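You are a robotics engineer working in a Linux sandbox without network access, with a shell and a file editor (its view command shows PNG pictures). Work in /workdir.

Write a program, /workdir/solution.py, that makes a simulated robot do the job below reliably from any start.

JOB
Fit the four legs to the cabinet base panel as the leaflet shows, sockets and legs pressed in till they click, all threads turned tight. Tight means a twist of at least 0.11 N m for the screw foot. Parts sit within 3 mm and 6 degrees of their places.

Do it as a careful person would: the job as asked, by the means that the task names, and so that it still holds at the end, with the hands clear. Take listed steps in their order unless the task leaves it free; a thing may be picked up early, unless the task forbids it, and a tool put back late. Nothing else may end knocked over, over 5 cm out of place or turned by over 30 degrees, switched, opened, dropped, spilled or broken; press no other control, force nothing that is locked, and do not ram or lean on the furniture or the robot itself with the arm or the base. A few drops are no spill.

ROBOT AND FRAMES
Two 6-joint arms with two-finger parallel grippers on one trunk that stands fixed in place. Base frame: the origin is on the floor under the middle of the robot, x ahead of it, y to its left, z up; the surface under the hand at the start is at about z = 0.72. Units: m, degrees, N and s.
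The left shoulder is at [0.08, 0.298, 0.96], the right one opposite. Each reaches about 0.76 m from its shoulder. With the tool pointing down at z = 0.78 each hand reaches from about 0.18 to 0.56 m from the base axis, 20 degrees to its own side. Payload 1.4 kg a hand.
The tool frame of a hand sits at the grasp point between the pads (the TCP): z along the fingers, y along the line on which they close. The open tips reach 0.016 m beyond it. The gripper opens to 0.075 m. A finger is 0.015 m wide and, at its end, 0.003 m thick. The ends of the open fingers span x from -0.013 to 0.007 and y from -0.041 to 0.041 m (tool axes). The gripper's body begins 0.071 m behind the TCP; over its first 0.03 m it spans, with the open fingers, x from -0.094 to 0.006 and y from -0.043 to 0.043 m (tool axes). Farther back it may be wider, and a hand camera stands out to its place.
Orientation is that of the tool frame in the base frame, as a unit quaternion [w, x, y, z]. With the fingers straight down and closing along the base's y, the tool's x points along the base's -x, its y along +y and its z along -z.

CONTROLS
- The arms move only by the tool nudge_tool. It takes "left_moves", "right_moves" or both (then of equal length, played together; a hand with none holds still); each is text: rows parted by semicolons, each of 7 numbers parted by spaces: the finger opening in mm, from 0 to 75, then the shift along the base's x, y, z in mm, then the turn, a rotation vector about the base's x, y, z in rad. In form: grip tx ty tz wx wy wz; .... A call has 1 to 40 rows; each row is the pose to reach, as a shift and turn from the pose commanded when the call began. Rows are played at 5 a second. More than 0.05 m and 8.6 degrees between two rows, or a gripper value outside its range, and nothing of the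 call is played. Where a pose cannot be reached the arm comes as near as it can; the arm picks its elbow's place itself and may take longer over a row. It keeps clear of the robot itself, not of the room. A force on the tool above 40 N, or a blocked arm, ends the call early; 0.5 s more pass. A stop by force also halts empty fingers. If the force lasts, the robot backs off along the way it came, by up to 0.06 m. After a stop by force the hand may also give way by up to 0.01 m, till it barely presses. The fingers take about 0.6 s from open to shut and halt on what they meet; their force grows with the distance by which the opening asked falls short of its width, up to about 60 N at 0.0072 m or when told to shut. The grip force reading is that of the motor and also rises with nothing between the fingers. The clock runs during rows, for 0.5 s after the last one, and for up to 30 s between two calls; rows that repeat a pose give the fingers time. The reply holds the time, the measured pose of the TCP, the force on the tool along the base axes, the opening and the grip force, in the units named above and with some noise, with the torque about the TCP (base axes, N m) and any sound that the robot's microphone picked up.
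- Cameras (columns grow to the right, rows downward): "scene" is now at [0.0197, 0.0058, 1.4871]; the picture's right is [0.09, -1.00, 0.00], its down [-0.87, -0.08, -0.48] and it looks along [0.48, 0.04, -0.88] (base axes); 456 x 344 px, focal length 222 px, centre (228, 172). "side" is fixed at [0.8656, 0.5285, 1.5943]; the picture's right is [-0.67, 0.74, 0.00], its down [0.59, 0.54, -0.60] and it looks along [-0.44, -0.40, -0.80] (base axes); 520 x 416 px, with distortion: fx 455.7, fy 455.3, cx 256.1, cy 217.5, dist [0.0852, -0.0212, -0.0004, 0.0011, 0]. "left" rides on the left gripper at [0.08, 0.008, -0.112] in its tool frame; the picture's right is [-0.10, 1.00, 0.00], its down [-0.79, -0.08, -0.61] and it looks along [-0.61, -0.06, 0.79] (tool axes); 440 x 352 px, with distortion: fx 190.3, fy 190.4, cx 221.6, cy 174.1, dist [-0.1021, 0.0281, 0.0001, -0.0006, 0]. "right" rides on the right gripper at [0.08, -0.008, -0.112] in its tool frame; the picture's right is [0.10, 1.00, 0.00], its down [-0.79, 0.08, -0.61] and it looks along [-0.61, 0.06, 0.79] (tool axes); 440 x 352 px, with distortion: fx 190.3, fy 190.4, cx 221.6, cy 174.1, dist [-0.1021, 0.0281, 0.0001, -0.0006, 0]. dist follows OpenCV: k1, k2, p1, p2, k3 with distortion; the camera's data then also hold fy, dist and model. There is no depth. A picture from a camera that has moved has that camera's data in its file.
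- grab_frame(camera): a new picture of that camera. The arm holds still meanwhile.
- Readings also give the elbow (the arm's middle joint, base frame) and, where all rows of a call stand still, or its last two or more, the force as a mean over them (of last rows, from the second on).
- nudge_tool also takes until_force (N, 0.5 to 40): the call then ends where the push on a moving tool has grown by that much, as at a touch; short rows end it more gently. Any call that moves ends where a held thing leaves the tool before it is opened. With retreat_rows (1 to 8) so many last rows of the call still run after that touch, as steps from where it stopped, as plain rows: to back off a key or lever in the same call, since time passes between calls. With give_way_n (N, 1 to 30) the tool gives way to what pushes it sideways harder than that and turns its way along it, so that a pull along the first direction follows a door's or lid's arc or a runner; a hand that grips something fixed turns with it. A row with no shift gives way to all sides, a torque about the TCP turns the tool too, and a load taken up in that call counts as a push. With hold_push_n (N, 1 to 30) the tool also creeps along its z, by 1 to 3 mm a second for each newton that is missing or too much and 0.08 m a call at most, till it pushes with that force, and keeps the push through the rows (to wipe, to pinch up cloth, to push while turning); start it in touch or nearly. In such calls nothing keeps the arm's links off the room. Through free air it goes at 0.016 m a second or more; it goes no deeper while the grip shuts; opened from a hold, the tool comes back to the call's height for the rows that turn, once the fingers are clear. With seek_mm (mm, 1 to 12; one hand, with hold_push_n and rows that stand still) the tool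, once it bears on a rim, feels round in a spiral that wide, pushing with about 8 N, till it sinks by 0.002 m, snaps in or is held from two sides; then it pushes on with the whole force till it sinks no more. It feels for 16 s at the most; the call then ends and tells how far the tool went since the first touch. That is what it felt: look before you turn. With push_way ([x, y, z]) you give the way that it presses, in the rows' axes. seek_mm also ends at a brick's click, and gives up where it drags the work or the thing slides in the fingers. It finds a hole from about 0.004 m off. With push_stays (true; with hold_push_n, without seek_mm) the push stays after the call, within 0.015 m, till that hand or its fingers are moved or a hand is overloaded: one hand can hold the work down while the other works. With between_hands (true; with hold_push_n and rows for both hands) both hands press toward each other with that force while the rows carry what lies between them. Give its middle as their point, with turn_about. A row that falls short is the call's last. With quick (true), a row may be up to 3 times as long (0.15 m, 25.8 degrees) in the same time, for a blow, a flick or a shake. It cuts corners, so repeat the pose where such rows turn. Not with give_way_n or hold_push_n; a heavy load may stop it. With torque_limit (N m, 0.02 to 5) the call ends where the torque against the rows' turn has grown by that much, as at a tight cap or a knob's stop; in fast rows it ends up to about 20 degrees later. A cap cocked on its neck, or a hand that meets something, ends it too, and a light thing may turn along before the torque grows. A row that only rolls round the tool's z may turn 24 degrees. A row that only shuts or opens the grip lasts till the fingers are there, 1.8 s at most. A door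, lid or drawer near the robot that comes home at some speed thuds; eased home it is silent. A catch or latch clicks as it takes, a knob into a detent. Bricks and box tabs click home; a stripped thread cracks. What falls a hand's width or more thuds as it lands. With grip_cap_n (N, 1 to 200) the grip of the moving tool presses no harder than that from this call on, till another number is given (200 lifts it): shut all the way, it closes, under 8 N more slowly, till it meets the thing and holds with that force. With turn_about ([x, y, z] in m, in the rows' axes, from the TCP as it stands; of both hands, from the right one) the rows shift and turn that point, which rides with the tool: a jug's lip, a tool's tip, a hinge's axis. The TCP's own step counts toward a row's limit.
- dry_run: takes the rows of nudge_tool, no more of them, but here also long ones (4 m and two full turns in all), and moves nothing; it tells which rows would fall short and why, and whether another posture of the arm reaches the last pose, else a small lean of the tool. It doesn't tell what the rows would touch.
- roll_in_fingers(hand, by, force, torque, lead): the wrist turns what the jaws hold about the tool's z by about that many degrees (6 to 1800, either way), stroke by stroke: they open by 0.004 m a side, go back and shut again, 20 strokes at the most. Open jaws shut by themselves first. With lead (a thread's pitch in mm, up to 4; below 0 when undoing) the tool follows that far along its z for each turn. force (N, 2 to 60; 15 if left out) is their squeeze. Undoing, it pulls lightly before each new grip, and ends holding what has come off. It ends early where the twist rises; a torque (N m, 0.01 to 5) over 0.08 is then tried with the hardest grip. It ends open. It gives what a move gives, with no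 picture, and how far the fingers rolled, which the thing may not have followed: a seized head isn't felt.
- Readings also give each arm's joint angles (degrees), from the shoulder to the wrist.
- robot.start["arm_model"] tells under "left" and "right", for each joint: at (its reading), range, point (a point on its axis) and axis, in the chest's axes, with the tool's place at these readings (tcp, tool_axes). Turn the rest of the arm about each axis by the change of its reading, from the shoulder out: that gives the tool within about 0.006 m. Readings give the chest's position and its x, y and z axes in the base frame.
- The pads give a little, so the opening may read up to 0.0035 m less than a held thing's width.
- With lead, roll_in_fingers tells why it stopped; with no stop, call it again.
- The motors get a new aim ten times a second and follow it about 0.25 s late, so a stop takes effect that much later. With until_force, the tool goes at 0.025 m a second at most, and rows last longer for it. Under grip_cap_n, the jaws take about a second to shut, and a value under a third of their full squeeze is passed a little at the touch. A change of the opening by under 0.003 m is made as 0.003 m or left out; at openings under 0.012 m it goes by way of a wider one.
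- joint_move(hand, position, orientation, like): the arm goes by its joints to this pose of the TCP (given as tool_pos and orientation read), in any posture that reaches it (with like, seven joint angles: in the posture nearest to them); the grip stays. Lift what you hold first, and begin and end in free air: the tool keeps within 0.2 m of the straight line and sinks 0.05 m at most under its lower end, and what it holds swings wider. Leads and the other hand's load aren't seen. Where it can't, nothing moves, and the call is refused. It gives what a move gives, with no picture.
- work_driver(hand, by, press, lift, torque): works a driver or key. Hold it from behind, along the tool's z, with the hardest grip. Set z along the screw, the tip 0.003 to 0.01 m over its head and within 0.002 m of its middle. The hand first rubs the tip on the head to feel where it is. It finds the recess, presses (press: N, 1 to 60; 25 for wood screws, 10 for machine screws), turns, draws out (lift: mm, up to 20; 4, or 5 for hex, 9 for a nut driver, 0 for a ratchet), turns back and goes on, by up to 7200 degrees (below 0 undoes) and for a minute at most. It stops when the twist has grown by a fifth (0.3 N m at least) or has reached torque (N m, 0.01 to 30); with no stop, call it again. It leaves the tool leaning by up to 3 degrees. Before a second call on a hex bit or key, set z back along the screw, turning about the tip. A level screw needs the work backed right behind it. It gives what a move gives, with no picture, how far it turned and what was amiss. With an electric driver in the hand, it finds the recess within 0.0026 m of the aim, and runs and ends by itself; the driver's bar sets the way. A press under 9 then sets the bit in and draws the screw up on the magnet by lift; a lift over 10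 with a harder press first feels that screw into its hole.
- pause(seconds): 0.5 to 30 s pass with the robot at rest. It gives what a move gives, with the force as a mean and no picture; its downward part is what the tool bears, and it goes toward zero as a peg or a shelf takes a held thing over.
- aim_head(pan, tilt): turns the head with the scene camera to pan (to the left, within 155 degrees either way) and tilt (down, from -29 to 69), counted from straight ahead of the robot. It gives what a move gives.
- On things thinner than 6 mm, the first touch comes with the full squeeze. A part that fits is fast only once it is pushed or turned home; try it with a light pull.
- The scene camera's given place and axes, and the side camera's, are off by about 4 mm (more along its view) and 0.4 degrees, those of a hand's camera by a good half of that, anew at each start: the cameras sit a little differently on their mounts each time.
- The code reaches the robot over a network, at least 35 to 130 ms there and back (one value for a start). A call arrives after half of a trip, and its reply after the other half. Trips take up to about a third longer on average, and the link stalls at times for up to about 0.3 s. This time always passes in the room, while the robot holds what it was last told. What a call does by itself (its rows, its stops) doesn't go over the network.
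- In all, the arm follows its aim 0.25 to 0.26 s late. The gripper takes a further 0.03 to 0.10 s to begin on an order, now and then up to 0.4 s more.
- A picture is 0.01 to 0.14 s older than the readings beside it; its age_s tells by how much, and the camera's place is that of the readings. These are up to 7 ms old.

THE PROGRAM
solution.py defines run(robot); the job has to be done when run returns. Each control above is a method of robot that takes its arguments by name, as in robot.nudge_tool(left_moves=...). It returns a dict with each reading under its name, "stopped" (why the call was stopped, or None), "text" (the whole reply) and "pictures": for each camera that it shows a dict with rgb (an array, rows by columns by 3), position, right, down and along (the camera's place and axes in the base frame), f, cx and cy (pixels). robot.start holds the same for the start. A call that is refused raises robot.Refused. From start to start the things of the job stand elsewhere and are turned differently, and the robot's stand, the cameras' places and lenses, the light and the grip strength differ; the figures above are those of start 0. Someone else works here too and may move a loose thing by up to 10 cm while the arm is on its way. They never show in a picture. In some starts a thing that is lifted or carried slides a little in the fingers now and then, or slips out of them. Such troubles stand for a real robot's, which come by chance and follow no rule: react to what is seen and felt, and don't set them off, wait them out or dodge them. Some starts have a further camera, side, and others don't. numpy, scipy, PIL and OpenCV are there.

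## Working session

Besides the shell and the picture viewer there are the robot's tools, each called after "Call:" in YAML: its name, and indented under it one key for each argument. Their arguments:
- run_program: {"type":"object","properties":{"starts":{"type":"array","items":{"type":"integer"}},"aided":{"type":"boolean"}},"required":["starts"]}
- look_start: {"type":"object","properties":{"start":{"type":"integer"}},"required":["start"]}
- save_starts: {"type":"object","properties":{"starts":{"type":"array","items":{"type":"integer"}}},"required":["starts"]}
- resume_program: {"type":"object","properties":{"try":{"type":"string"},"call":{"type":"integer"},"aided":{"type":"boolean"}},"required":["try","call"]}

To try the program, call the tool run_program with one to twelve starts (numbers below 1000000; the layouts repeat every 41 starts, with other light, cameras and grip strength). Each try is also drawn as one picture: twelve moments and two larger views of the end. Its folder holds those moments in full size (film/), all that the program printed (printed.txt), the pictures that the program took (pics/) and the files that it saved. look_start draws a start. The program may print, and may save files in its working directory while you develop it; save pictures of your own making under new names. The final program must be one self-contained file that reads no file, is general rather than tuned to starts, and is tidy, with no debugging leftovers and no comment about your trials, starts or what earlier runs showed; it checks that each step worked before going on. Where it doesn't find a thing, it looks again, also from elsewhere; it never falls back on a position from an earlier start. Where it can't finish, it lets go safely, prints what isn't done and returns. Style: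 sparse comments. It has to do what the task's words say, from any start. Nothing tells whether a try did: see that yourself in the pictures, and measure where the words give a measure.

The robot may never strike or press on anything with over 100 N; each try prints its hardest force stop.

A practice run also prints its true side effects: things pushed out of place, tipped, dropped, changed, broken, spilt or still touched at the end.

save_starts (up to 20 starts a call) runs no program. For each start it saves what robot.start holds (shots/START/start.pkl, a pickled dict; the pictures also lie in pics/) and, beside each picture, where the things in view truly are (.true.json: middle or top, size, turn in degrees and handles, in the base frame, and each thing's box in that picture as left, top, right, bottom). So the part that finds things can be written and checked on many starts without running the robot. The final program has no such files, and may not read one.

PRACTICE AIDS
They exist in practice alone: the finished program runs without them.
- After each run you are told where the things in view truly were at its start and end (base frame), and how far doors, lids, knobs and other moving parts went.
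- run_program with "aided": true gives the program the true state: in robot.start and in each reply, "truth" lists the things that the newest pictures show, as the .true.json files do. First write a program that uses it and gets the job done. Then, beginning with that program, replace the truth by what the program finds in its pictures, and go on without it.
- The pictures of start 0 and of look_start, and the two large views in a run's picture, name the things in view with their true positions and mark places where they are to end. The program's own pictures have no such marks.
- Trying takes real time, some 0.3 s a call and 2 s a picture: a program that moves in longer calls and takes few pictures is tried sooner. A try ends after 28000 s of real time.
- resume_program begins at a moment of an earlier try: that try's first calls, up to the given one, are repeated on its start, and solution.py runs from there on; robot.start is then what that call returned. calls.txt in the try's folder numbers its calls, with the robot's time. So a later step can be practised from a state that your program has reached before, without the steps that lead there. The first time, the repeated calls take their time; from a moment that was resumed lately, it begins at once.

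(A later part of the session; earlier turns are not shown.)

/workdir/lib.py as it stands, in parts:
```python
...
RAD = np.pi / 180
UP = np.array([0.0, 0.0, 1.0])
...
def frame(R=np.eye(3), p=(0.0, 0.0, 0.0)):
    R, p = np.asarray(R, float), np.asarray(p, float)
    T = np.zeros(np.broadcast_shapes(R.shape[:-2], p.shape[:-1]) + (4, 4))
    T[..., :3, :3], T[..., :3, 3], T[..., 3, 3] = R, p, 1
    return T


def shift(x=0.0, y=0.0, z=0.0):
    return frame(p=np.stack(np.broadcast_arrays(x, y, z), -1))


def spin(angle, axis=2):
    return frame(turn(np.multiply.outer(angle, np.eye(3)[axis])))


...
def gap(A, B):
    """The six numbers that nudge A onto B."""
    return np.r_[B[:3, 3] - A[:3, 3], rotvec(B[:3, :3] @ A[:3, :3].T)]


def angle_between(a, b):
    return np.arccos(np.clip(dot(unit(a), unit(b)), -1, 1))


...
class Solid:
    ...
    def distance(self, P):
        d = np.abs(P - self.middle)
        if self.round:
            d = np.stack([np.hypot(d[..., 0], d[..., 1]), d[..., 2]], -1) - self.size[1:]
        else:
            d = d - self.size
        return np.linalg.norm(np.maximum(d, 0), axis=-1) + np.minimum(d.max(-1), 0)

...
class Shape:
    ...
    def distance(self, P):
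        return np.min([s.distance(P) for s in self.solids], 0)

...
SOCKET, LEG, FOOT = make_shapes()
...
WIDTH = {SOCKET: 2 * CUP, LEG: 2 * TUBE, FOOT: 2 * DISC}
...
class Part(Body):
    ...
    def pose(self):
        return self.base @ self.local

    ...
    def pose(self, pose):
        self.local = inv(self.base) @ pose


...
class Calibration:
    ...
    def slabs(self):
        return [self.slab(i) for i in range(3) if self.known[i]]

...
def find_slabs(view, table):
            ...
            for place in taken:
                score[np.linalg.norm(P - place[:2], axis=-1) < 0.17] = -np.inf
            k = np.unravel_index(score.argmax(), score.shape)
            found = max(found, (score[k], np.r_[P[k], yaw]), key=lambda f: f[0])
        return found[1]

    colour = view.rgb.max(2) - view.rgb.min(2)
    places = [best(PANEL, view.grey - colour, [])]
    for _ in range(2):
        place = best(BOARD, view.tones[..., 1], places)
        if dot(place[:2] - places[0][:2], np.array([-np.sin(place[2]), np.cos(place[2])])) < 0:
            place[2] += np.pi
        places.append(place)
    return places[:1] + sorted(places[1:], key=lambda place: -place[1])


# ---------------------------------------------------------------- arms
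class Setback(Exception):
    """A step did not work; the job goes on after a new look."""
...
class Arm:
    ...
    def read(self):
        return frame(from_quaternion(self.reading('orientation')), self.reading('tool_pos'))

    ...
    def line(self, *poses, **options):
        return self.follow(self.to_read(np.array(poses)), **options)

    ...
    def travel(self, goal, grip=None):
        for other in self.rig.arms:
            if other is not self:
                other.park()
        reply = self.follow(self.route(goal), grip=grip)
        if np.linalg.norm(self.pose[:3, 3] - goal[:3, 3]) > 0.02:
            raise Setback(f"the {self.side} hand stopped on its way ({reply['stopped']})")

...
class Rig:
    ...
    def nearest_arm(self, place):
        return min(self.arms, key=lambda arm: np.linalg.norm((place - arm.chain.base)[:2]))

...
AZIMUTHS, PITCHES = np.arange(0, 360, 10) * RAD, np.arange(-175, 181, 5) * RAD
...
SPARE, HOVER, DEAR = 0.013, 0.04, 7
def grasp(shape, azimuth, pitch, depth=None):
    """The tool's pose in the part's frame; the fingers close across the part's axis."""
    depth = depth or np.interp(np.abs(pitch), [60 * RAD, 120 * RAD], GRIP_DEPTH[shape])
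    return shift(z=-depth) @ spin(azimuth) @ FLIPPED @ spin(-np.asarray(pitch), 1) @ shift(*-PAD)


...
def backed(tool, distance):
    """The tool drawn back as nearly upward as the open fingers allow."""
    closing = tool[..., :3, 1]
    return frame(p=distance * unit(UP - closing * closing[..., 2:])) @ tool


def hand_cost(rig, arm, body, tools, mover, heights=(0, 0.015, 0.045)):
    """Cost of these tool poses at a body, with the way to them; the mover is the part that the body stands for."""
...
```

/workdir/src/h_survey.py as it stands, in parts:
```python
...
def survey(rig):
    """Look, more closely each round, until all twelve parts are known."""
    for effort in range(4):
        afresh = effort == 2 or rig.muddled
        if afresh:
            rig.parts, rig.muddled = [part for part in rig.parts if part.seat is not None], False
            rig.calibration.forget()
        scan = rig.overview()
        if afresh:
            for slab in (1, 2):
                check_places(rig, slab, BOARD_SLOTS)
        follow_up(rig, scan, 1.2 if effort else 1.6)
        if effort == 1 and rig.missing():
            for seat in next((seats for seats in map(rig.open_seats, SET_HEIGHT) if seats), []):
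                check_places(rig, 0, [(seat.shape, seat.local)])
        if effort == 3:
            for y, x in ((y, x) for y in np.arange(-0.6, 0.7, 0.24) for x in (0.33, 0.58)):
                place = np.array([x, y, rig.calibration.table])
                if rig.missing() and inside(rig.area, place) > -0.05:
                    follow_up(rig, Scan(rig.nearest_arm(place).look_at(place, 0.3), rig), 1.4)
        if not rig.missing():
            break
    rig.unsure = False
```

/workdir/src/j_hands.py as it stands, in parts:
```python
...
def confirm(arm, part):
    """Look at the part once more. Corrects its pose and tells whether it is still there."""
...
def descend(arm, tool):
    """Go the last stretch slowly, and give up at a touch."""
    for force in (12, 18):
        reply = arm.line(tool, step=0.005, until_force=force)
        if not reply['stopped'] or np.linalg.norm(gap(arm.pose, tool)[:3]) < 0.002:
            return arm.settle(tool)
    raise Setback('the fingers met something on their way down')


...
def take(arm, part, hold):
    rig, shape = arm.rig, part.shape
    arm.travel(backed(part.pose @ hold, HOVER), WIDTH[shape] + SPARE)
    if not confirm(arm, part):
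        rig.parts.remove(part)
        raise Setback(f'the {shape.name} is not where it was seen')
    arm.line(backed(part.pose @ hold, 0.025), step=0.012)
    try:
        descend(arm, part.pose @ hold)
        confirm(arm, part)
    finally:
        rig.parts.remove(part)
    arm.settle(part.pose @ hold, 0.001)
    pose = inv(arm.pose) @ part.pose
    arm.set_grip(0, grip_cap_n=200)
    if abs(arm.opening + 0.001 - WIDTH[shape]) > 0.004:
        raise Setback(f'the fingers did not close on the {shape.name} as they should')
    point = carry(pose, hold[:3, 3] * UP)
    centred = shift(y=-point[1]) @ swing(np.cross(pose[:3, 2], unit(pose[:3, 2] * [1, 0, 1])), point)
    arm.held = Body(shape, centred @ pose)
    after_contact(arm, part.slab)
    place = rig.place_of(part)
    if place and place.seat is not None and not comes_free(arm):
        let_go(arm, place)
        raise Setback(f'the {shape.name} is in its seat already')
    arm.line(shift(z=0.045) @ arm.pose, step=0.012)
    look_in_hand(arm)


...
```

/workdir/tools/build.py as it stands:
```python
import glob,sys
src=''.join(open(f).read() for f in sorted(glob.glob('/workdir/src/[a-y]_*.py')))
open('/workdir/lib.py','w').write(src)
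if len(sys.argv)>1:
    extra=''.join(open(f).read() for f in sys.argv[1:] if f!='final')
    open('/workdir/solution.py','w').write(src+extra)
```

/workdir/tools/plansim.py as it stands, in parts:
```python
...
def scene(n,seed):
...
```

Call:
run_program:
  starts: [194,195,196,201,164,165]
  aided: true

```text
start 194: the program ran to its end; ended at 2153 s after 1383 calls; force stops 0; side effects: none; picture: runs/028_start194/film.png
truly, at the start (base frame, m): cabinet base panel middle [0.542, -0.062, 0.729], turned -93.0 degrees; leg socket middle [0.38, 0.177, 0.739], turned 52.0 degrees; leg socket middle [0.556, 0.215, 0.756], turned 1.0 degrees; leg socket middle [0.548, -0.313, 0.756], turned -178.0 degrees; leg socket middle [0.475, -0.156, 0.757], turned 58.0 degrees; cabinet leg middle [0.473, 0.389, 0.767], turned 1.0 degrees; cabinet leg middle [0.553, 0.391, 0.767], turned 1.0 degrees; cabinet leg middle [0.554, -0.488, 0.767], turned -178.0 degrees; cabinet leg middle [0.419, -0.541, 0.736], turned -144.0 degrees; screw foot middle [0.475, 0.301, 0.744], turned 1.0 degrees; screw foot middle [0.555, 0.303, 0.744], turned 1.0 degrees; screw foot middle [0.551, -0.401, 0.744], turned -178.0 degrees; screw foot middle [0.471, -0.403, 0.744], turned -178.0 degrees; brown parts board middle [0.511, -0.402, 0.733], turned -178.0 degrees; blue plug middle [0.23, 0.738, 0.738], turned -180.0 degrees; pine parts board middle [0.515, 0.302, 0.733], turned 1.0 degrees
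truly, at the end (base frame, m): cabinet base panel middle [0.544, -0.062, 0.729], turned -93.0 degrees; leg socket middle [0.489, 0.071, 0.747], turned 87.0 degrees; leg socket middle [0.612, 0.065, 0.747], turned -93.0 degrees; leg socket middle [0.6, -0.195, 0.747], turned -93.0 degrees; leg socket middle [0.476, -0.189, 0.747], turned 87.0 degrees; cabinet leg middle [0.489, 0.071, 0.786], turned 157.0 degrees; cabinet leg middle [0.612, 0.065, 0.786], turned -73.0 degrees; cabinet leg middle [0.6, -0.195, 0.786], turned -152.0 degrees; cabinet leg middle [0.476, -0.189, 0.786], turned -96.0 degrees; screw foot middle [0.489, 0.071, 0.825], turned -2.0 degrees; screw foot middle [0.612, 0.065, 0.825], turned 49.0 degrees; screw foot middle [0.6, -0.195, 0.825], turned 137.0 degrees; screw foot middle [0.476, -0.189, 0.825], turned -163.0 degrees
Setback: the panel is not where it was
Setback: the socket slipped out of the fingers
Setback: the board is not where it was
Setback: the panel is not where it was
Setback: the foot slipped out of the fingers
All sockets and legs have clicked and all feet are tight.

start 195: the program ran to its end; ended at 1727 s after 1110 calls; force stops 0; side effects: none; picture: runs/028_start195/film.png
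truly, at the start (base frame, m): cabinet base panel middle [0.483, 0.004, 0.729], turned -90.0 degrees; leg socket middle [0.342, 0.305, 0.739], turned -78.0 degrees; leg socket middle [0.505, 0.257, 0.756], turned 0.0 degrees; leg socket middle [0.505, -0.257, 0.756], turned -180.0 degrees; leg socket middle [0.387, -0.186, 0.754], turned 58.0 degrees; cabinet leg middle [0.425, 0.433, 0.767], turned 0.0 degrees; cabinet leg middle [0.505, 0.433, 0.767], turned 0.0 degrees; cabinet leg middle [0.505, -0.433, 0.767], turned -180.0 degrees; cabinet leg middle [0.425, -0.433, 0.767], turned -180.0 degrees; screw foot middle [0.425, 0.345, 0.744], turned 0.0 degrees; screw foot middle [0.505, 0.345, 0.744], turned 0.0 degrees; screw foot middle [0.505, -0.345, 0.744], turned -180.0 degrees; screw foot middle [0.425, -0.345, 0.744], turned -180.0 degrees; pine parts board middle [0.465, 0.345, 0.733], turned 0.0 degrees; brown parts board middle [0.465, -0.345, 0.733], turned -180.0 degrees
truly, at the end (base frame, m): cabinet base panel middle [0.483, 0.004, 0.729], turned -90.0 degrees; leg socket middle [0.42, 0.134, 0.747], turned -89.0 degrees; leg socket middle [0.544, 0.134, 0.747], turned -90.0 degrees; leg socket middle [0.546, -0.126, 0.747], turned 91.0 degrees; leg socket middle [0.422, -0.126, 0.747], turned -90.0 degrees; cabinet leg middle [0.42, 0.134, 0.786], turned 91.0 degrees; cabinet leg middle [0.544, 0.134, 0.786], turned 171.0 degrees; cabinet leg middle [0.546, -0.126, 0.786], turned 173.0 degrees; cabinet leg middle [0.422, -0.126, 0.786], turned 90.0 degrees; screw foot middle [0.42, 0.134, 0.825], turned -59.0 degrees; screw foot middle [0.544, 0.134, 0.825], turned 130.0 degrees; screw foot middle [0.546, -0.126, 0.825], turned 170.0 degrees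; screw foot middle [0.422, -0.126, 0.825], turned -70.0 degrees; blue plug middle [0.18, 0.788, 0.738], turned -180.0 degrees
Setback: the panel is not where it was
Setback: the socket slipped out of the fingers
Setback: the foot slipped out of the fingers
All sockets and legs have clicked and all feet are tight.

start 196: the program ran to its end; ended at 2300 s after 1438 calls; force stops 1, the hardest at 42 N; side effects: none; picture: runs/028_start196/film.png
truly, at the start (base frame, m): cabinet base panel middle [0.54, 0.0, 0.729], turned -90.0 degrees; leg socket middle [0.413, 0.199, 0.746], turned -170.0 degrees; leg socket middle [0.555, 0.257, 0.756], turned 0.0 degrees; leg socket middle [0.613, -0.239, 0.742], turned 74.0 degrees; leg socket middle [0.426, -0.143, 0.746], turned 34.0 degrees; cabinet leg middle [0.475, 0.433, 0.767], turned 0.0 degrees; cabinet leg middle [0.555, 0.433, 0.767], turned 0.0 degrees; cabinet leg middle [0.541, -0.438, 0.767], turned 178.0 degrees; cabinet leg middle [0.461, -0.435, 0.767], turned 178.0 degrees; screw foot middle [0.475, 0.345, 0.744], turned 0.0 degrees; screw foot middle [0.621, 0.324, 0.737], turned 59.0 degrees; screw foot middle [0.544, -0.35, 0.744], turned 178.0 degrees; screw foot middle [0.464, -0.347, 0.744], turned 178.0 degrees; blue plug middle [0.38, 0.788, 0.738], turned 180.0 degrees; blue plug middle [0.23, 0.788, 0.738], turned -180.0 degrees; green plug middle [0.42, 0.788, 0.738], turned -180.0 degrees
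truly, at the end (base frame, m): cabinet base panel middle [0.542, 0.001, 0.729], turned -90.0 degrees; leg socket middle [0.603, -0.13, 0.747], turned -91.0 degrees; leg socket middle [0.605, 0.13, 0.747], turned -89.0 degrees; leg socket middle [0.481, 0.131, 0.747], turned 90.0 degrees; leg socket middle [0.479, -0.129, 0.747], turned 90.0 degrees; cabinet leg middle [0.481, 0.131, 0.786], turned 130.0 degrees; cabinet leg middle [0.605, 0.13, 0.786], turned -100.0 degrees; cabinet leg middle [0.603, -0.13, 0.786], turned -150.0 degrees; cabinet leg middle [0.479, -0.129, 0.786], turned 139.0 degrees; screw foot middle [0.481, 0.131, 0.825], turned 141.0 degrees; screw foot middle [0.605, 0.13, 0.825], turned 60.0 degrees; screw foot middle [0.603, -0.13, 0.825], turned -171.0 degrees; screw foot middle [0.479, -0.129, 0.825], turned -100.0 degrees
Setback: the socket did not click
Setback: the panel is not where it was
Setback: the socket slipped out of the fingers
Setback: the socket slipped out of the fingers
Setback: the board is not where it was
Setback: the panel is not where it was
Setback: the foot slipped out of the fingers
All sockets and legs have clicked and all feet are tight.

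start 201: the program ran to its end; ended at 1794 s after 1174 calls; force stops 0; side effects: none; picture: runs/028_start201/film.png
truly, at the start (base frame, m): cabinet base panel middle [0.476, -0.059, 0.729], turned -94.0 degrees; leg socket middle [0.425, 0.207, 0.756], turned 0.0 degrees; leg socket middle [0.505, 0.207, 0.756], turned 0.0 degrees; leg socket middle [0.506, -0.308, 0.756], turned -178.0 degrees; leg socket middle [0.378, -0.167, 0.757], turned 2.0 degrees; cabinet leg middle [0.425, 0.383, 0.767], turned 0.0 degrees; cabinet leg middle [0.505, 0.383, 0.767], turned 0.0 degrees; cabinet leg middle [0.513, -0.484, 0.767], turned -178.0 degrees; cabinet leg middle [0.433, -0.487, 0.767], turned -178.0 degrees; screw foot middle [0.425, 0.295, 0.744], turned 0.0 degrees; screw foot middle [0.505, 0.295, 0.744], turned 0.0 degrees; screw foot middle [0.509, -0.396, 0.744], turned -178.0 degrees; screw foot middle [0.429, -0.4, 0.744], turned -178.0 degrees; pine parts board middle [0.465, 0.295, 0.733], turned 0.0 degrees; brown parts board middle [0.469, -0.398, 0.733], turned -178.0 degrees
truly, at the end (base frame, m): cabinet base panel middle [0.476, -0.06, 0.729], turned -94.0 degrees; leg socket middle [0.546, 0.066, 0.747], turned 86.0 degrees; leg socket middle [0.423, 0.074, 0.747], turned 86.0 degrees; leg socket middle [0.53, -0.193, 0.747], turned 86.0 degrees; leg socket middle [0.406, -0.185, 0.747], turned 86.0 degrees; cabinet leg middle [0.423, 0.074, 0.786], turned 87.0 degrees; cabinet leg middle [0.546, 0.066, 0.786], turned -113.0 degrees; cabinet leg middle [0.53, -0.193, 0.786], turned 27.0 degrees; cabinet leg middle [0.406, -0.185, 0.786], turned 86.0 degrees; screw foot middle [0.423, 0.074, 0.825], turned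 116.0 degrees; screw foot middle [0.546, 0.066, 0.825], turned 7.0 degrees; screw foot middle [0.53, -0.193, 0.825], turned 56.0 degrees; screw foot middle [0.406, -0.185, 0.825], turned -134.0 degrees; blue plug middle [0.33, 0.738, 0.738], turned 180.0 degrees
Setback: the panel is not where it was
Setback: the socket slipped out of the fingers
Setback: the fingers met something on their way down
Setback: the foot slipped out of the fingers
All sockets and legs have clicked and all feet are tight.

start 164: the program ran to its end; ended at 2059 s after 1362 calls; force stops 0; side effects: none; picture: runs/028_start164/film.png
truly, at the start (base frame, m): cabinet base panel middle [0.54, 0.05, 0.729], turned -90.0 degrees; leg socket middle [0.409, 0.262, 0.739], turned 123.0 degrees; leg socket middle [0.555, 0.307, 0.756], turned 0.0 degrees; leg socket middle [0.59, -0.205, 0.756], turned 177.0 degrees; leg socket middle [0.449, -0.081, 0.757], turned 128.0 degrees; cabinet leg middle [0.475, 0.483, 0.767], turned 0.0 degrees; cabinet leg middle [0.555, 0.483, 0.767], turned 0.0 degrees; cabinet leg middle [0.581, -0.381, 0.767], turned 177.0 degrees; cabinet leg middle [0.501, -0.377, 0.767], turned 177.0 degrees; screw foot middle [0.475, 0.395, 0.744], turned 0.0 degrees; screw foot middle [0.555, 0.395, 0.744], turned 0.0 degrees; screw foot middle [0.586, -0.293, 0.744], turned 177.0 degrees; screw foot middle [0.506, -0.289, 0.744], turned 177.0 degrees; blue plug middle [0.23, 0.838, 0.738], turned -180.0 degrees; brown parts board middle [0.546, -0.291, 0.733], turned 177.0 degrees; blue plug middle [0.38, 0.838, 0.738], turned 180.0 degrees
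truly, at the end (base frame, m): cabinet base panel middle [0.542, 0.05, 0.729], turned -90.0 degrees; leg socket middle [0.479, 0.18, 0.747], turned 91.0 degrees; leg socket middle [0.603, 0.181, 0.747], turned -90.0 degrees; leg socket middle [0.605, -0.079, 0.747], turned -89.0 degrees; leg socket middle [0.481, -0.08, 0.747], turned 90.0 degrees; cabinet leg middle [0.479, 0.18, 0.786], turned -50.0 degrees; cabinet leg middle [0.603, 0.181, 0.786], turned -49.0 degrees; cabinet leg middle [0.605, -0.079, 0.786], turned -169.0 degrees; cabinet leg middle [0.481, -0.08, 0.786], turned 108.0 degrees; screw foot middle [0.479, 0.18, 0.825], turned 161.0 degrees; screw foot middle [0.603, 0.181, 0.825], turned 32.0 degrees; screw foot middle [0.605, -0.079, 0.825], turned 142.0 degrees; screw foot middle [0.481, -0.08, 0.825], turned -90.0 degrees
Setback: the socket slipped out of the fingers
Setback: the fingers met something on their way down
Setback: the panel is not where it was
Setback: the foot slipped out of the fingers
All sockets and legs have clicked and all feet are tight.

start 165: the program ran to its end; ended at 1947 s after 1288 calls; force stops 0; side effects: none; picture: runs/028_start165/film.png
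truly, at the start (base frame, m): cabinet base panel middle [0.54, 0.0, 0.729], turned -90.0 degrees; leg socket middle [0.38, 0.294, 0.739], turned -7.0 degrees; leg socket middle [0.598, 0.202, 0.753], turned -119.0 degrees; leg socket middle [0.586, -0.202, 0.746], turned 171.0 degrees; leg socket middle [0.45, -0.138, 0.757], turned -7.0 degrees; cabinet leg middle [0.475, 0.433, 0.767], turned 0.0 degrees; cabinet leg middle [0.555, 0.433, 0.767], turned 0.0 degrees; cabinet leg middle [0.555, -0.433, 0.767], turned 180.0 degrees; cabinet leg middle [0.475, -0.433, 0.767], turned 180.0 degrees; screw foot middle [0.475, 0.345, 0.744], turned 0.0 degrees; screw foot middle [0.555, 0.345, 0.744], turned 0.0 degrees; screw foot middle [0.555, -0.345, 0.744], turned 180.0 degrees; screw foot middle [0.475, -0.345, 0.744], turned 180.0 degrees; brown parts board middle [0.515, -0.345, 0.733], turned 180.0 degrees; blue plug middle [0.38, 0.788, 0.738], turned 180.0 degrees; blue plug middle [0.23, 0.788, 0.738], turned -180.0 degrees
truly, at the end (base frame, m): cabinet base panel middle [0.541, 0.0, 0.729], turned -90.0 degrees; leg socket middle [0.479, 0.13, 0.747], turned 90.0 degrees; leg socket middle [0.603, 0.13, 0.747], turned -90.0 degrees; leg socket middle [0.603, -0.13, 0.747], turned 90.0 degrees; leg socket middle [0.479, -0.13, 0.747], turned 90.0 degrees; cabinet leg middle [0.479, 0.13, 0.786], turned 141.0 degrees; cabinet leg middle [0.603, 0.13, 0.786], turned -49.0 degrees; cabinet leg middle [0.603, -0.13, 0.786], turned -170.0 degrees; cabinet leg middle [0.479, -0.13, 0.786], turned -150.0 degrees; screw foot middle [0.479, 0.13, 0.825], turned 111.0 degrees; screw foot middle [0.603, 0.13, 0.825], turned -30.0 degrees; screw foot middle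 [0.479, -0.13, 0.825], turned -151.0 degrees; screw foot middle [0.603, -0.13, 0.825], turned 160.0 degrees; blue plug middle [0.23, 0.788, 0.738], turned -180.0 degrees
Setback: the panel is not where it was
Setback: the socket slipped out of the fingers
Setback: the foot does not get tight
Setback: the foot slipped out of the fingers
All sockets and legs have clicked and all feet are tight.
```

```bash
cd /workdir; sed -n 1,75p runs/028_start196/dev.txt | sed -E 's/ [0-2]:[0-9.]+\/[0-9]+//g' | cut -c1-190
```

```text
0 0s -- state 0 real 0
6 9s overview missing ['socket', 'leg', 'foot']
12 23s places 1 llsf
20 38s places 2 llff
27 48s inspect [0.422, -0.138, 0.742] socket[0.423, -0.142, 0.746]/35 0.81 TRUE[-0.3  0.  -0.5] tilt 36 est 35.4
35 70s inspect [0.409, 0.202, 0.742] socket[0.41, 0.2, 0.746]/46 0.70 TRUE[-0.3  0.6 -0.1] tilt 46 est 45.9
43 93s inspect [0.618, -0.236, 0.742] socket[0.61, -0.237, 0.743]/32 0.80 TRUE[ 0.5 -0.2 -0.9] tilt 32 est 32.4
53 119s inspect [0.618, 0.322, 0.742] foot[0.617, 0.325, 0.737]/55 0.77 TRUE[ 0.4  0.1 -0. ] tilt 55 est 55.1
53 119s -- state 53 real 134
53 119s PLAN right socket[0.41, 0.2, 0.746]/46 -> 0 socket[0.599, -0.128, 0.747]/0 cost 1.43 pitch 30 tool tilts [29, 30] cpu 4.6
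62 141s   confirm True 0.78/128 [-0.   0.5  0.2 -0.1 -0.2 -0.4] TRUE[-0.2 -0.  -0.3] tilt 46 est 46.1
75 155s   confirm True 0.64/110 [ 2.4  1.9  1.2 -0.8  1.5 -1.2] TRUE[-0.3  0.6 -1.2] tilt 42 est 44.5
84 165s   in hand True 0.48/94 [-0.1  0.2  1.8  0.5  5.9  0.9] w 40.3 TRUE[ 2.3 -2.2 -0.4] tilt 39 est 48.7
87 170s   in hand True 0.63/103 [  5.2  -0.2   2.7   0.7 -16.    0.7] w 40.0 TRUE[-3.  -3.6  2.2] tilt 16 est 15.6
90 174s   in hand True 0.69/102 [ 0.5 -0.  -1.2  0.3 -0.2  0.5] w 40.0 TRUE[-2.1 -2.6  2.9] tilt 1 est 1.0
99 189s   push 4  [ 1.7 -0.2 13.6] -> [ 0.7  0.1  6.4  0.  -0.2 -0.2] F [-2.6 -1.   6.3]
101 192s   push 9  [0.7 0.1 6.4] -> [ 0.2  0.3  5.3  0.1 -0.2 -0.1] F [ 2.5  1.2 11.4]
104 197s   lean 12 [-2.1 -0.3 -0.2 -0.1  0.6 -0.1] F [-1.2 -1.9 25.6] M [-0.04  0.08  0.06]
106 200s   lean 18 [-4.1 -0.7 -6.3 -0.1  1.2 -0.3] F [-2.  -2.3 28. ] M [-0.01  0.03  0.06]
108 203s   lean 24 [-4.6 -1.1 -8.5 -0.2  1.4 -0.3] F [-1.6 -0.7 36.2] M [-0.09 -0.07  0.07]
109 204s   ! {} stopped in row 3 (right hand): the force on the tool passed its limit at 42 N (the readings are from after the None [-2.2, -0.1, 4.6]
110 205s   lean 30 [ 2.4  1.7 -2.9  0.7 -0.  -0.2] F [-0.9 -0.3  6.4] M [-0.06  0.01  0.01]
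112 209s   push 1  [ 2.4  1.7 -2.9] -> [ 2.4  1.5 -2.5  0.7 -0.1 -0.2] F [3.1 0.3 3.6]
115 212s   comes free True
118 217s SETBACK Setback('the socket did not click')
120 220s -- state 120 real 274
123 224s   in hand True 0.69/102 [-0.   0.1 -0.1  0.3  0.   0.8] w 40.0 TRUE[-3.3 -1.6  1.8] tilt 1 est 0.3
129 233s   push 2  [ 0.1 -0.5  3.5] -> [ 0.1 -0.4 -1.4 -0.1  0.2 -0.1] F [-3.3 -3.   8.7]
140 248s inspect [0.305, -0.08, 0.742] socket[0.293, -0.081, 0.74]/26 0.77 TRUE[-1.5  0.9 -2.2] tilt 26 est 25.9
140 248s -- state 140 real 316
146 264s overview missing []
146 264s -- state 146 real 329
146 264s PLAN right socket[0.293, -0.081, 0.74]/26 -> 0 socket[0.599, -0.128, 0.747]/0 cost 1.30 pitch 30 tool tilts [10, 30] cpu 4.4
152 279s   confirm True 0.77/130 [-0.4  0.7 -0.2  0.2  0.1  0.3] TRUE[-0.9 -0.2 -2. ] tilt 26 est 25.8
159 287s   confirm True 0.79/118 [ 0.6 -0.6 -0.7  0.2  0.2 -0.1] TRUE[-1.4  0.3 -1.3] tilt 26 est 25.6
164 292s   in hand True 0.80/92 [-0.5  0.  -0.3  0.   0.   0.1] w 40.3 TRUE[-0.5 -1.9 -1.5] tilt 26 est 25.3
164 292s FAULT slab 0 [-0.002, 0.07, -0.255]
169 302s   look
170 302s   look
171 302s   look
172 302s   look
172 302s SETBACK Setback('the panel is not where it was')
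174 308s -- state 174 real 398
177 314s   look
177 314s   in hand True 0.73/93 [ 0.   0.   0.  -0.1  0.  -0.1] w 40.3 TRUE[112.5  14.1 -22.5] tilt 36 est 0.4
183 322s   push 2  [-0.  -0.4  4.5] -> [ 1.3  1.7  0.6  0.5 -0.4 -0. ] F [-1.6 -1.8  7.1]
191 332s   look
194 338s   look
194 338s inspect [0.275, -0.05, 0.742] socket[0.277, -0.049, 0.74]/0 0.88 TRUE[111.   11.7   6. ] tilt 36 est 0.0
194 338s -- state 194 real 442
197 349s overview missing []
197 349s -- state 197 real 454
197 349s PLAN right socket[0.277, -0.049, 0.74]/0 -> 0 socket[0.599, -0.128, 0.747]/0 cost 1.18 pitch 25 tool tilts [25, 25] cpu 4.4
202 366s   confirm True 0.85/135 [-0.   0.3 -0.6 -0.   0.  -0.1] TRUE[-1.5 -0.3 -0.3] tilt 0 est 0.0
207 371s   confirm True 0.81/120 [-0.1 -0.4 -0.2 -0.   0.  -0.2] TRUE[-1.4  0.1 -0.2] tilt 0 est 0.0
214 378s   in hand True 0.75/95 [-0.8 -0.1 -0.5  0.1  0.   0.1] w 40.3 TRUE[-1.9 -1.1 -1.1] tilt 0 est 0.2
215 381s   ! {} stopped in row 7 (right hand): the held thing left the tool; the commanded pose is now the measured one None [-1.5, -0.9, -0.3]
216 382s SETBACK Setback('the socket slipped out of the fingers')
220 388s -- state 220 real 497
223 394s overview missing ['socket']
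229 405s inspect [0.348, -0.052, 0.742] socket[0.35, -0.05, 0.739]/0 0.87 TRUE[-1.3  0.4  0.4] tilt 0 est 0.0
229 405s -- state 229 real 517
229 405s PLAN right socket[0.35, -0.05, 0.739]/0 -> 0 socket[0.599, -0.128, 0.747]/0 cost 1.17 pitch 25 tool tilts [25, 25] cpu 4.7
233 421s   confirm True 0.82/132 [ 0.1  0.2 -0.2  0.  -0.   0.5] TRUE[-1.4  0.3  0.6] tilt 0 est 0.0
238 427s   confirm True 0.73/118 [-0.2  0.7  0.4  0.   0.   0.4] TRUE[-1.2 -0.5  0.1] tilt 0 est 0.0
243 432s   in hand True 0.66/94 [-0.7 -0.1 -0.5 -0.   0.  -0. ] w 40.3 TRUE[-2.  -1.5  0.8] tilt 0 est 0.1
243 432s FAULT drop
247 439s SETBACK Setback('the socket slipped out of the fingers')
251 445s -- state 251 real 555
254 451s overview missing ['socket', 'leg', 'foot']
261 461s places 1 llsf
269 476s places 2 llff
275 484s inspect [0.422, -0.139, 0.742] socket[0.423, -0.142, 0.746]/35 0.82 TRUE[-1.3  0.4 -0.3] tilt 36 est 35.5
281 499s inspect [0.342, -0.055, 0.742] socket[0.346, -0.058, 0.738]/26 0.92 TRUE[-1.1  0.8 -0.7] tilt 26 est 25.8
288 515s inspect [0.618, -0.237, 0.742] socket[0.61, -0.237, 0.743]/32 0.80 TRUE[-0.2 -0.3 -1. ] tilt 32 est 32.2
```

```bash
cd /workdir && grep -B14 -A22 "does not get tight" runs/028_start165/dev.txt | cut -c1-200; echo; grep -B7 -A8 "met something" runs/028_start164/dev.txt | cut -c1-200
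```

```text
702 1055s PLAN right foot[0.472, -0.345, 0.744]/0 -> 0 foot[0.601, -0.132, 0.834]/0 cost 1.77 pitch 35 tool tilts [35, 35] cpu 2.4
708 1069s   confirm True 0.79/64 [-0.5 -0.3 -0.4 -0.   0.  -0.3] TRUE[-0.6 -0.8  0.4] tilt 0 est 0.0
719 1080s   confirm True 0.71/59 [-0.4 -0.2 -0.2 -0.   0.  -0.1] TRUE[-0.3 -0.6  0.5] tilt 0 est 0.0
730 1090s   in hand True 0.62/60 [-0.1 -0.1 -0.1 -0.   0.  -0.1] w 45.6 0:0.86/220 1:0.85/111 2:0.91/108 TRUE[-1.2 -0.2 -0.1] tilt 2 est 1.9
733 1094s   in hand True 0.63/60 [-0.   0.1 -0.   0.2  0.   0.3] w 45.6 0:0.86/221 1:0.98/39 TRUE[-0.1  0.   0.4] tilt 1 est 0.4
736 1097s   in hand True 0.62/60 [ 0.1 -0.   0.1  0.   0.   0.1] w 45.6 0:0.86/213 1:0.99/30 TRUE[-0.1 -0.1 -0.3] tilt 1 est 0.4
745 1108s   push 4  [-0.1  0.2 12.8] -> [-0.3  0.4 -0.7  0.  -0.2  0.1] F [ 2.1 -0.3  7.9]
749 1112s -- state 749 real 1359
749 1112s FAULT slab 0 [-0.016, -0.025, -0.174]
749 1112s STROKE right [ 35. 295. 140.]
752 1117s   look 0:0.24/400 1:0.92/105
753 1117s   look 0:0.24/400 1:0.93/105
754 1117s   look 0:0.26/402 1:0.92/105
755 1117s   thread left 1013 0.68
774 1148s SETBACK Setback('the foot does not get tight')
778 1154s -- state 778 real 1411
781 1160s overview 0:0.87/514 1:0.97/166 2:0.86/166 missing []
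781 1160s -- state 781 real 1416
781 1160s STROKE right [ 40. 270. 105.]
785 1168s   thread left 1003 0.63
801 1193s   twist 105 by 104.5 False M [0.05 0.   0.09] F [-4.2 -2.3  0.3] w 46.6 panel [539.2  -0.8  90.1] [([0.604, -0.129, 0.833], 50.0, 0)] [array([0., 0., 0.])]
817 1219s   twist 209 by 104.1 False M [-0.1   0.04  0.06] F [-3.8 -1.5 -0.2] w 46.2 panel [539.9  -1.8  89.8] [([0.604, -0.129, 0.833], -54.0, 0)] [array([-0.2,  0.6,  0. ])]
834 1246s   twist 313 by 104.1 False M [-0.05  0.11  0.07] F [-6.5 -4.  -0.5] w 46.9 panel [539.9  -1.9  89.8] [([0.604, -0.129, 0.832], -157.0, 0)] [array([0. , 0.3, 0. ])]
845 1266s   twist 417 by 104.3 False M [-0.06 -0.03  0.04] F [-4.8 -2.5  0.5] w 45.6 panel [540.1  -2.   89.8] [([0.604, -0.13, 0.831], 99.0, 0)] [array([-0. ,  0.8,  0. ])]
857 1287s   twist 522 by 104.7 False M [ 0.14 -0.06  0.05] F [-6.2 -2.4  0.5] w 46.9 panel [540.   -2.2  89.8] [([0.604, -0.129, 0.83], -6.0, 0)] [array([0.1, 0.8, 0. ])]
869 1310s   twist 626 by 104.1 False M [0.1  0.07 0.04] F [-5.1 -2.5  0.8] w 45.6 panel [540.1  -2.   89.7] [([0.604, -0.129, 0.829], -109.0, 0)] [array([0.2, 0.8, 0. ])]
885 1336s   twist 730 by 104.6 False M [ 0.2  -0.12  0.06] F [-6.7 -2.1  0.5] w 46.9 panel [540.1  -2.   89.8] [([0.604, -0.129, 0.828], 147.0, 0)] [array([0. , 0.8, 0. ])]
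901 1363s   twist 835 by 104.6 False M [ 0.13 -0.11  0.04] F [-6.7 -3.1  0.9] w 45.6 panel [540.1  -2.1  89.7] [([0.604, -0.129, 0.827], 43.0, 0)] [array([0.1, 0.7, 0. ])]
914 1386s   twist 939 by 104.2 False M [0.1  0.1  0.05] F [-1.1 -0.7  1.4] w 46.9 panel [540.2  -2.   89.8] [([0.604, -0.129, 0.827], -61.0, 0)] [array([-0.1,  0.7,  0. ])]
928 1409s   twist 1044 by 104.5 False M [ 0.14 -0.08  0.08] F [-5.7 -3.4  0. ] w 46.2 panel [540.1  -2.1  89.8] [([0.604, -0.129, 0.826], -166.0, 0)] [array([-0.2,  0.9,  0. ])]
940 1431s   ! {'torque_limit': 0.2} stopped in row 12 (right hand): the torque grew by the amount asked; the commanded pose is now the measured on None [-2.2, -1.0, 0.7]
941 1432s   twist 1081 by 37.1 True M [-0.03  0.05 -0.14] F [-2.5 -0.4  0. ] w 46.2 panel [540.   -2.   89.8] [([0.604, -0.129, 0.825], 161.0, 0)] [array([0. , 0.8, 0. ])]
942 1433s   ! {'torque_limit': 0.1} stopped in row 4 (right hand): the torque grew by the amount asked; the commanded pose is now the measured one None [-1.6, -1.5, -1.0]
943 1434s   twist 1081 by 0.7 True M [0.07 0.01 0.  ] F [-0.8 -0.9  0.4] w 46.2 panel [540.   -2.   89.8] [([0.604, -0.129, 0.825], 161.0, 0)] []
946 1436s   thread left -50 0.71
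948 1439s -- state 948 real 1694
948 1439s PLAN left foot[0.474, 0.343, 0.744]/0 -> 3 foot[0.477, 0.129, 0.834]/0 cost 0.42 pitch 0 tool tilts [0, 0] cpu 1.5

251 371s FAULT slab 2 [-0.007, 0.034, 0.044]
256 384s   look 2:0.10/39
257 384s   look 2:0.52/38
258 384s   look 2:0.51/43
259 384s   confirm True 0.88/78 [  2.  -34.7  -0.5   0.   -0.   -2.4] TRUE[-0.1 -3.1  0.1] tilt 0 est 0.0
262 390s   ! {'until_force': 12} stopped in row 6 (right hand): the force on the tool changed by as much as was asked; the commanded pose now l None [4.8, 1.3, 1.4]
264 393s   ! {'until_force': 18} stopped in row 8 (right hand): the force on the tool changed by as much as was asked; the commanded pose now l None [1.0, 0.6, 2.2]
265 394s SETBACK Setback('the fingers met something on their way down')
267 397s -- state 267 real 534
270 402s overview 0:0.89/423 1:0.98/152 2:0.90/161 missing ['leg']
277 411s inspect [0.661, -0.208, 0.741] None None
280 421s overview 0:0.89/423 1:0.98/152 2:0.90/161 missing ['leg']
288 431s inspect [0.66, -0.208, 0.741] None None
296 450s inspect [0.337, 0.682, 0.741] None None
302 464s inspect [0.258, 0.688, 0.741] None None
314 486s places 0  0:0.90/368 1:0.99/102 2:0.78/61
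```

```bash
cd /workdir && python3 - <<'E'
p='src/j_hands.py'; s=open(p).read()
s=s.replace('''    """Go the last stretch slowly, and give up at a touch."""
    for force''','''    """Go the last stretch slowly, and give up at a touch."""
    arm.line(backed(tool, 0.025), step=0.012)
    for force''')
s=s.replace('''    arm.travel(backed(part.pose @ hold, HOVER), WIDTH[shape] + SPARE)
    if not confirm(arm, part):
        rig.parts.remove(part)
        raise Setback(f'the {shape.name} is not where it was seen')
    arm.line(backed(part.pose @ hold, 0.025), step=0.012)
    try:
''','''    try:
        for _ in range(2):
            arm.travel(backed(part.pose @ hold, HOVER), WIDTH[shape] + SPARE)
            if not confirm(arm, part):
                raise Setback(f'the {shape.name} is not where it was seen')
            if np.linalg.norm(gap(arm.pose, backed(part.pose @ hold, HOVER))[:3]) < 0.01:
                break
''')
open(p,'w').write(s)
p='src/h_survey.py'; s=open(p).read()
s=s.replace('''        if afresh:
            for slab in (1, 2):''','''        if afresh or effort == 1:
            for slab in (1, 2):''')
open(p,'w').write(s)
E
python3 tools/build.py; sed -n '/^def take/,/^def look_in_hand/p' src/j_hands.py; sed -n '/251 371s FAULT/,$p' runs/028_start164/dev.txt | sed -n 14,34p | cut -c1-160
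cd tools; (OMP_NUM_THREADS=1 python3 plansim.py 'range(40)' '[2,3]' > /tmp/plansim.txt 2>&1 &)
```

```text
def take(arm, part, hold):
    rig, shape = arm.rig, part.shape
    try:
        for _ in range(2):
            arm.travel(backed(part.pose @ hold, HOVER), WIDTH[shape] + SPARE)
            if not confirm(arm, part):
                raise Setback(f'the {shape.name} is not where it was seen')
            if np.linalg.norm(gap(arm.pose, backed(part.pose @ hold, HOVER))[:3]) < 0.01:
                break
        descend(arm, part.pose @ hold)
        confirm(arm, part)
    finally:
        rig.parts.remove(part)
    arm.settle(part.pose @ hold, 0.001)
    pose = inv(arm.pose) @ part.pose
    arm.set_grip(0, grip_cap_n=200)
    if abs(arm.opening + 0.001 - WIDTH[shape]) > 0.004:
        raise Setback(f'the fingers did not close on the {shape.name} as they should')
    point = carry(pose, hold[:3, 3] * UP)
    centred = shift(y=-point[1]) @ swing(np.cross(pose[:3, 2], unit(pose[:3, 2] * [1, 0, 1])), point)
    arm.held = Body(shape, centred @ pose)
    after_contact(arm, part.slab)
    place = rig.place_of(part)
    if place and place.seat is not None and not comes_free(arm):
        let_go(arm, place)
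        raise Setback(f'the {shape.name} is in its seat already')
    arm.line(shift(z=0.045) @ arm.pose, step=0.012)
    look_in_hand(arm)


def look_in_hand(arm, slab=None):
296 450s inspect [0.337, 0.682, 0.741] None None
302 464s inspect [0.258, 0.688, 0.741] None None
314 486s places 0  0:0.90/368 1:0.99/102 2:0.78/61
320 492s   look 0:0.90/388 1:0.53/14 2:0.91/160
320 492s places 0  0:0.90/388 1:0.53/14 2:0.91/160
334 516s places 0  0:0.85/374 1:0.89/57 2:0.95/98
340 522s places 0  0:0.84/351 1:0.93/148 2:0.84/17
345 532s overview 0:0.89/422 1:0.92/166 2:0.87/166 missing ['leg', 'foot']
352 542s places 1 llff 0:0.85/239 1:0.93/140 2:0.80/77
361 557s places 2 llff 0:0.96/53 2:0.92/157
361 557s -- state 361 real 675
361 557s PLAN right leg[0.577, -0.377, 0.766]/0 -> 0 leg[0.599, -0.077, 0.784]/0 cost 1.37 pitch 35 tool tilts [35, 35] cpu 3.8
364 566s   confirm True 0.86/85 [-0.7  0.1 -0.2 -0.   0.  -0. ] TRUE[ 0.4 -0.6 -0.2] tilt 0 est 0.0
376 579s   look 0:0.54/11 2:0.85/61
376 579s   confirm True 0.93/61 [ 0.1  0.1 -0.  -0.  -0.   0. ] TRUE[ 0.3 -0.7 -0.2] tilt 0 est 0.0
381 584s   in hand True 0.89/83 [-1.5  0.  -1.5  0.1 -1.6 -0. ] w 31.2 0:0.81/16 2:0.91/72 TRUE[ 0.4 -0.9 -0.9] tilt 0 est 1.3
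384 589s   in hand True 0.82/83 [-0.1 -0.  -0.   0.   0.  -0. ] w 31.2 0:0.93/167 1:0.98/43 2:0.86/28 TRUE[-0.  -1.  -0.3] tilt 2 est 0.4
387 592s   in hand True 0.82/83 [-0.  0.  0. -0.  0.  0.] w 31.2 0:0.93/160 1:0.98/37 2:0.82/32 TRUE[-0.5 -1.  -0.2] tilt 2 est 0.3
394 603s   push 4  [ 0.1 -0.2 25.8] -> [ 1.2  1.   0.9  0.4 -0.3 -0.5] F [-4.9 -1.7  5.7]
395 605s   ! {} None snap [-4.7, -2.3, 23.5]
396 606s   lean 12 [-0.9  0.8 -4.7  0.1 -0.  -0.3] F [-6.7 -2.1 22.2] M [ 0.22 -0.47  0.05]
```

```bash
for i in $(seq 57); do if pgrep -f plansim.py >/dev/null; then sleep 10; else break; fi; done; cat /tmp/plansim.txt
```

```text
(no output)
```

```bash
for i in $(seq 57); do if pgrep -f "python3 plansim.py" >/dev/null && [ ! -s /tmp/plansim.txt ]; then sleep 10; else break; fi; done; cat /tmp/plansim.txt
```

```text
(no output)
```

```bash
cd /workdir && python3 tools/build.py final && grep -c -E "FAULT|pickle|truth" solution.py; for i in $(seq 50); do [ -s /tmp/plansim.txt ] && break; sleep 10; done; cat /tmp/plansim.txt
```

```text
0
0/2  (31s); 1/2 S88:3 (41s); 2/2 L90:2 f:16 (78s); 3/2 L90:2 f:13 (87s); 4/2  (40s); 5 incomplete; 6/2 f:10 (75s); 7/2 L90:3 (50s); 8/2 L90:2 (50s); 9 incomplete; 10/2 Setback('no foot can be brought to its place') (30s); 11/2  (32s); 12 incomplete; 13/2  (39s); 14 incomplete; 15/2  (39s); 16/2 F55:3 (41s); 17/2 L90:2 (43s); 18/2 F55:10 (67s); 19/2  (32s); 20 incomplete; 21/2  (40s); 22 incomplete; 23 incomplete; 24/2 F0:11 (56s); 25/2  (31s); 26/2  (39s); 27 incomplete; 28 incomplete; 29/2 L90:3 (41s); 30 incomplete; 31/2  (40s); 32/2 Setback('no foot can be brought to its place') (31s); 33/2  (30s); 34 incomplete; 35/2 L90:4 (52s); 36/2 L90:6 (49s); 37 incomplete; 38 incomplete; 39 incomplete; 0/3  (31s); 1/3 S88:3 (38s); 2/3 L90:2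 Setback('no foot can be brought to its place') (51s); 3/3 L90:2 Setback('no foot can be brought to its place') (46s); 4/3  (41s); 5 incomplete; 6/3  (41s); 7/3 F55:1 f:5 (51s); 8/3 l:4 (41s); 9 incomplete; 10/3 L90:2 Setback('no foot can be brought to its place') (45s); 11/3  (36s); 12 incomplete; 13/3  (43s); 14 incomplete; 15/3  (42s); 16/3 S88:3 F55:2 (53s); 17/3  (34s); 18/3 Setback('no foot can be brought to its place') (40s); 19/3  (32s); 20 incomplete; 21/3  (43s); 22 incomplete; 23 incomplete; 24/3  (30s); 25/3 F55:1 (40s); 26/3 L90:2 (51s); 27 incomplete; 28 incomplete; 29/3 L90:3 (40s); 30 incomplete; 31/3  (40s); 32/3 S0:2 Setback('no foot can be brought to its place') (36s); 33/3  (31s); 34 incomplete; 35/3 L90:4 (53s); 36/3  (40s); 37 incomplete; 38 incomplete; 39 incomplete
```

```bash
cd /workdir/tools && cat > t52.py <<'E'
from plansim import *
def f(n):
    rig=scene(n,0)
    if rig is None: return None
    feet=[p for p in rig.parts if p.shape is FOOT and 20*RAD<angle_between(p.axis,UP)<80*RAD]
    if not feet: return None
    foot=feet[0]; c=foot.middle; rig.parts=[p for p in rig.parts if p.shape is FOOT]; out=[]
    arm=rig.nearest_arm(c)
    for a in np.arange(0,360,30)*RAD:
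        Rm=(spin(a)@spin(55*RAD,1))[:3,:3]; foot.pose=frame(Rm,c-Rm@FOOT.middle)
        g=min(s.distance(foot.surface).min() for s in rig.calibration.slabs())
        if g<-.0005: continue
        cs=[hand_cost(rig,arm,foot,foot.pose@grasp(FOOT,AZIMUTHS[None],PITCHES[:,None],d)@shift(z=-b),foot).min() for b,d in ((0,None),(.004,None),(.007,None),(.007,.006),(.009,.006))]
        out.append(f'{a/RAD:.0f}({g*1000:.0f}mm):'+'/'.join(f'{x:.0f}' for x in cs))
    return f'{n} '+' '.join(o for o in out if not re.search(r':[0-4]/',o))
if __name__=='__main__':
    from multiprocessing import Pool
    print('\n'.join(r for r in Pool(2).map(f,[2,3,6,7,10,11,16,18,24,25,32],1) if r))
E
OMP_NUM_THREADS=1 python3 t52.py
```

```text
2 90(4mm):inf/inf/inf/inf/inf 120(-0mm):11/2/1/2/1 270(1mm):inf/inf/inf/inf/inf 300(6mm):14/14/13/inf/14
3 60(6mm):13/12/11/15/11 90(1mm):inf/inf/inf/inf/inf 270(3mm):inf/inf/inf/inf/inf
6 60(6mm):12/9/10/14/12 90(2mm):inf/inf/inf/inf/inf 270(2mm):inf/inf/inf/inf/inf 300(6mm):12/9/10/14/13
7 60(7mm):10/8/8/12/12 90(3mm):inf/inf/inf/inf/inf 270(3mm):inf/inf/inf/inf/inf 300(7mm):11/8/9/12/12
10 60(11mm):9/8/1/10/8 90(7mm):inf/inf/inf/inf/inf 120(2mm):inf/inf/inf/inf/inf 240(2mm):inf/inf/inf/inf/inf 270(7mm):inf/inf/inf/inf/inf 300(11mm):10/8/1/11/8
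11 60(9mm):10/8/1/10/10 90(5mm):inf/inf/inf/inf/inf 120(0mm):5/2/2/3/2 240(0mm):inf/inf/inf/inf/inf 270(5mm):inf/inf/inf/inf/inf 300(9mm):11/10/6/11/11
16 60(9mm):12/10/6/11/11 90(5mm):inf/inf/inf/inf/inf 120(0mm):inf/inf/inf/inf/inf 240(0mm):inf/inf/inf/inf/inf 270(5mm):inf/inf/inf/inf/inf 300(9mm):12/10/6/11/11
18 60(8mm):9/1/1/11/10 90(4mm):inf/inf/inf/inf/inf 270(4mm):inf/inf/inf/inf/inf 300(8mm):9/8/3/11/10
24 0(11mm):14/13/11/11/10 30(6mm):inf/inf/inf/inf/inf 60(5mm):inf/inf/inf/inf/inf 90(7mm):10/9/3/1/1 180(11mm):11/10/1/10/9
25 0(5mm):inf/14/11/12/9 30(0mm):inf/inf/inf/inf/inf 60(-0mm):inf/inf/inf/inf/inf 150(0mm):8/1/1/1/1 180(5mm):inf/10/1/10/8 210(9mm):11/3/1/11/9
32 60(7mm):13/11/11/14/14 90(3mm):inf/inf/inf/inf/inf 270(3mm):inf/inf/inf/inf/inf 300(7mm):13/11/11/14/14
```

```bash
cd /workdir/tools && cat > t53.py <<'E'
from plansim import *
V=((.024,0),(.028,0),(.028,.005),(.031,.003),(.031,.006),(.034,.004))
def f(n):
    rig=scene(n,0)
    if rig is None: return None
    feet=[p for p in rig.parts if p.shape is FOOT and 20*RAD<angle_between(p.axis,UP)<80*RAD]
    if not feet: return None
    foot=feet[0]; c=foot.middle; rig.parts=[p for p in rig.parts if p.shape is FOOT]; out=[]
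    arm=rig.nearest_arm(c)
    for a in np.arange(0,360,30)*RAD:
        Rm=(spin(a)@spin(55*RAD,1))[:3,:3]; foot.pose=frame(Rm,c-Rm@FOOT.middle)
        g=min(s.distance(foot.surface).min() for s in rig.calibration.slabs())
        if g<-.0005: continue
        WIDTH[FOOT]=.048
        base=min(hand_cost(rig,arm,foot,foot.pose@grasp(FOOT,AZIMUTHS[None],PITCHES[:,None])@shift(z=-b),foot).min() for b in (0,.007))
        if base<7: continue
        WIDTH[FOOT]=.020
        cs=[hand_cost(rig,arm,foot,foot.pose@grasp(FOOT,AZIMUTHS[None],PITCHES[:,None],d)@shift(z=-b),foot) for d,b in V]
        k=np.argmin([c_.min() for c_ in cs])
        out.append(f'{a/RAD:.0f}({g*1000:.0f}mm):{base:.0f}|'+'/'.join(f'{x.min():.0f}' for x in cs)+f' p{PITCHES[cs[k].min(1).argmin()]/RAD:.0f}')
    return f'{n} '+'  '.join(out)
if __name__=='__main__':
    from multiprocessing import Pool
    print('\n'.join(r for r in Pool(2).map(f,[2,3,6,7,10,11,16,18,24,25,32],1) if r))
E
OMP_NUM_THREADS=1 python3 t53.py
```

```text
2 90(4mm):inf|inf/inf/inf/16/inf/14 p-40  270(1mm):inf|14/9/9/1/1/3 p-60  300(6mm):13|inf/inf/15/inf/16/inf p-60
3 60(6mm):11|inf/inf/inf/inf/inf/inf p-175  90(1mm):inf|14/11/9/9/9/8 p-55  270(3mm):inf|inf/14/13/13/14/14 p-55
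6 60(6mm):10|inf/inf/inf/inf/inf/inf p-175  90(2mm):inf|inf/11/11/11/11/11 p-50  270(2mm):inf|inf/12/14/11/13/11 p-45  300(6mm):10|inf/inf/inf/inf/inf/inf p-175
7 60(7mm):8|inf/inf/inf/inf/inf/inf p-175  90(3mm):inf|inf/12/12/9/11/9 p-50  270(3mm):inf|inf/12/12/9/10/9 p-50  300(7mm):9|inf/inf/inf/inf/inf/inf p-175
10 90(7mm):inf|inf/inf/inf/inf/inf/inf p-175  120(2mm):inf|inf/inf/14/inf/14/inf p-50  240(2mm):inf|inf/inf/14/inf/14/inf p-50  270(7mm):inf|inf/inf/inf/inf/inf/inf p-175
11 90(5mm):inf|inf/inf/inf/16/17/17 p-45  240(0mm):inf|inf/inf/13/inf/11/inf p-60  270(5mm):inf|inf/inf/12/14/13/15 p-60
16 90(5mm):inf|inf/inf/15/inf/16/inf p-60  120(0mm):inf|inf/inf/14/inf/13/inf p-55  240(0mm):inf|inf/inf/inf/inf/15/inf p-50  270(5mm):inf|inf/inf/inf/inf/inf/inf p-175
18 90(4mm):inf|15/12/10/9/9/3 p-55  270(4mm):inf|inf/14/14/12/14/6 p-55
24 0(11mm):11|inf/inf/11/11/8/12 p95  30(6mm):inf|inf/inf/14/inf/16/inf p85  60(5mm):inf|inf/inf/13/inf/14/inf p-55
25 0(5mm):11|inf/inf/11/12/11/12 p100  30(0mm):inf|inf/inf/13/inf/13/inf p90  60(-0mm):inf|inf/15/inf/inf/17/inf p-45
32 60(7mm):11|inf/inf/inf/inf/inf/inf p-175  90(3mm):inf|inf/inf/inf/inf/inf/inf p-175  270(3mm):inf|inf/inf/inf/inf/inf/inf p-175  300(7mm):11|inf/inf/inf/inf/inf/inf p-175
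```

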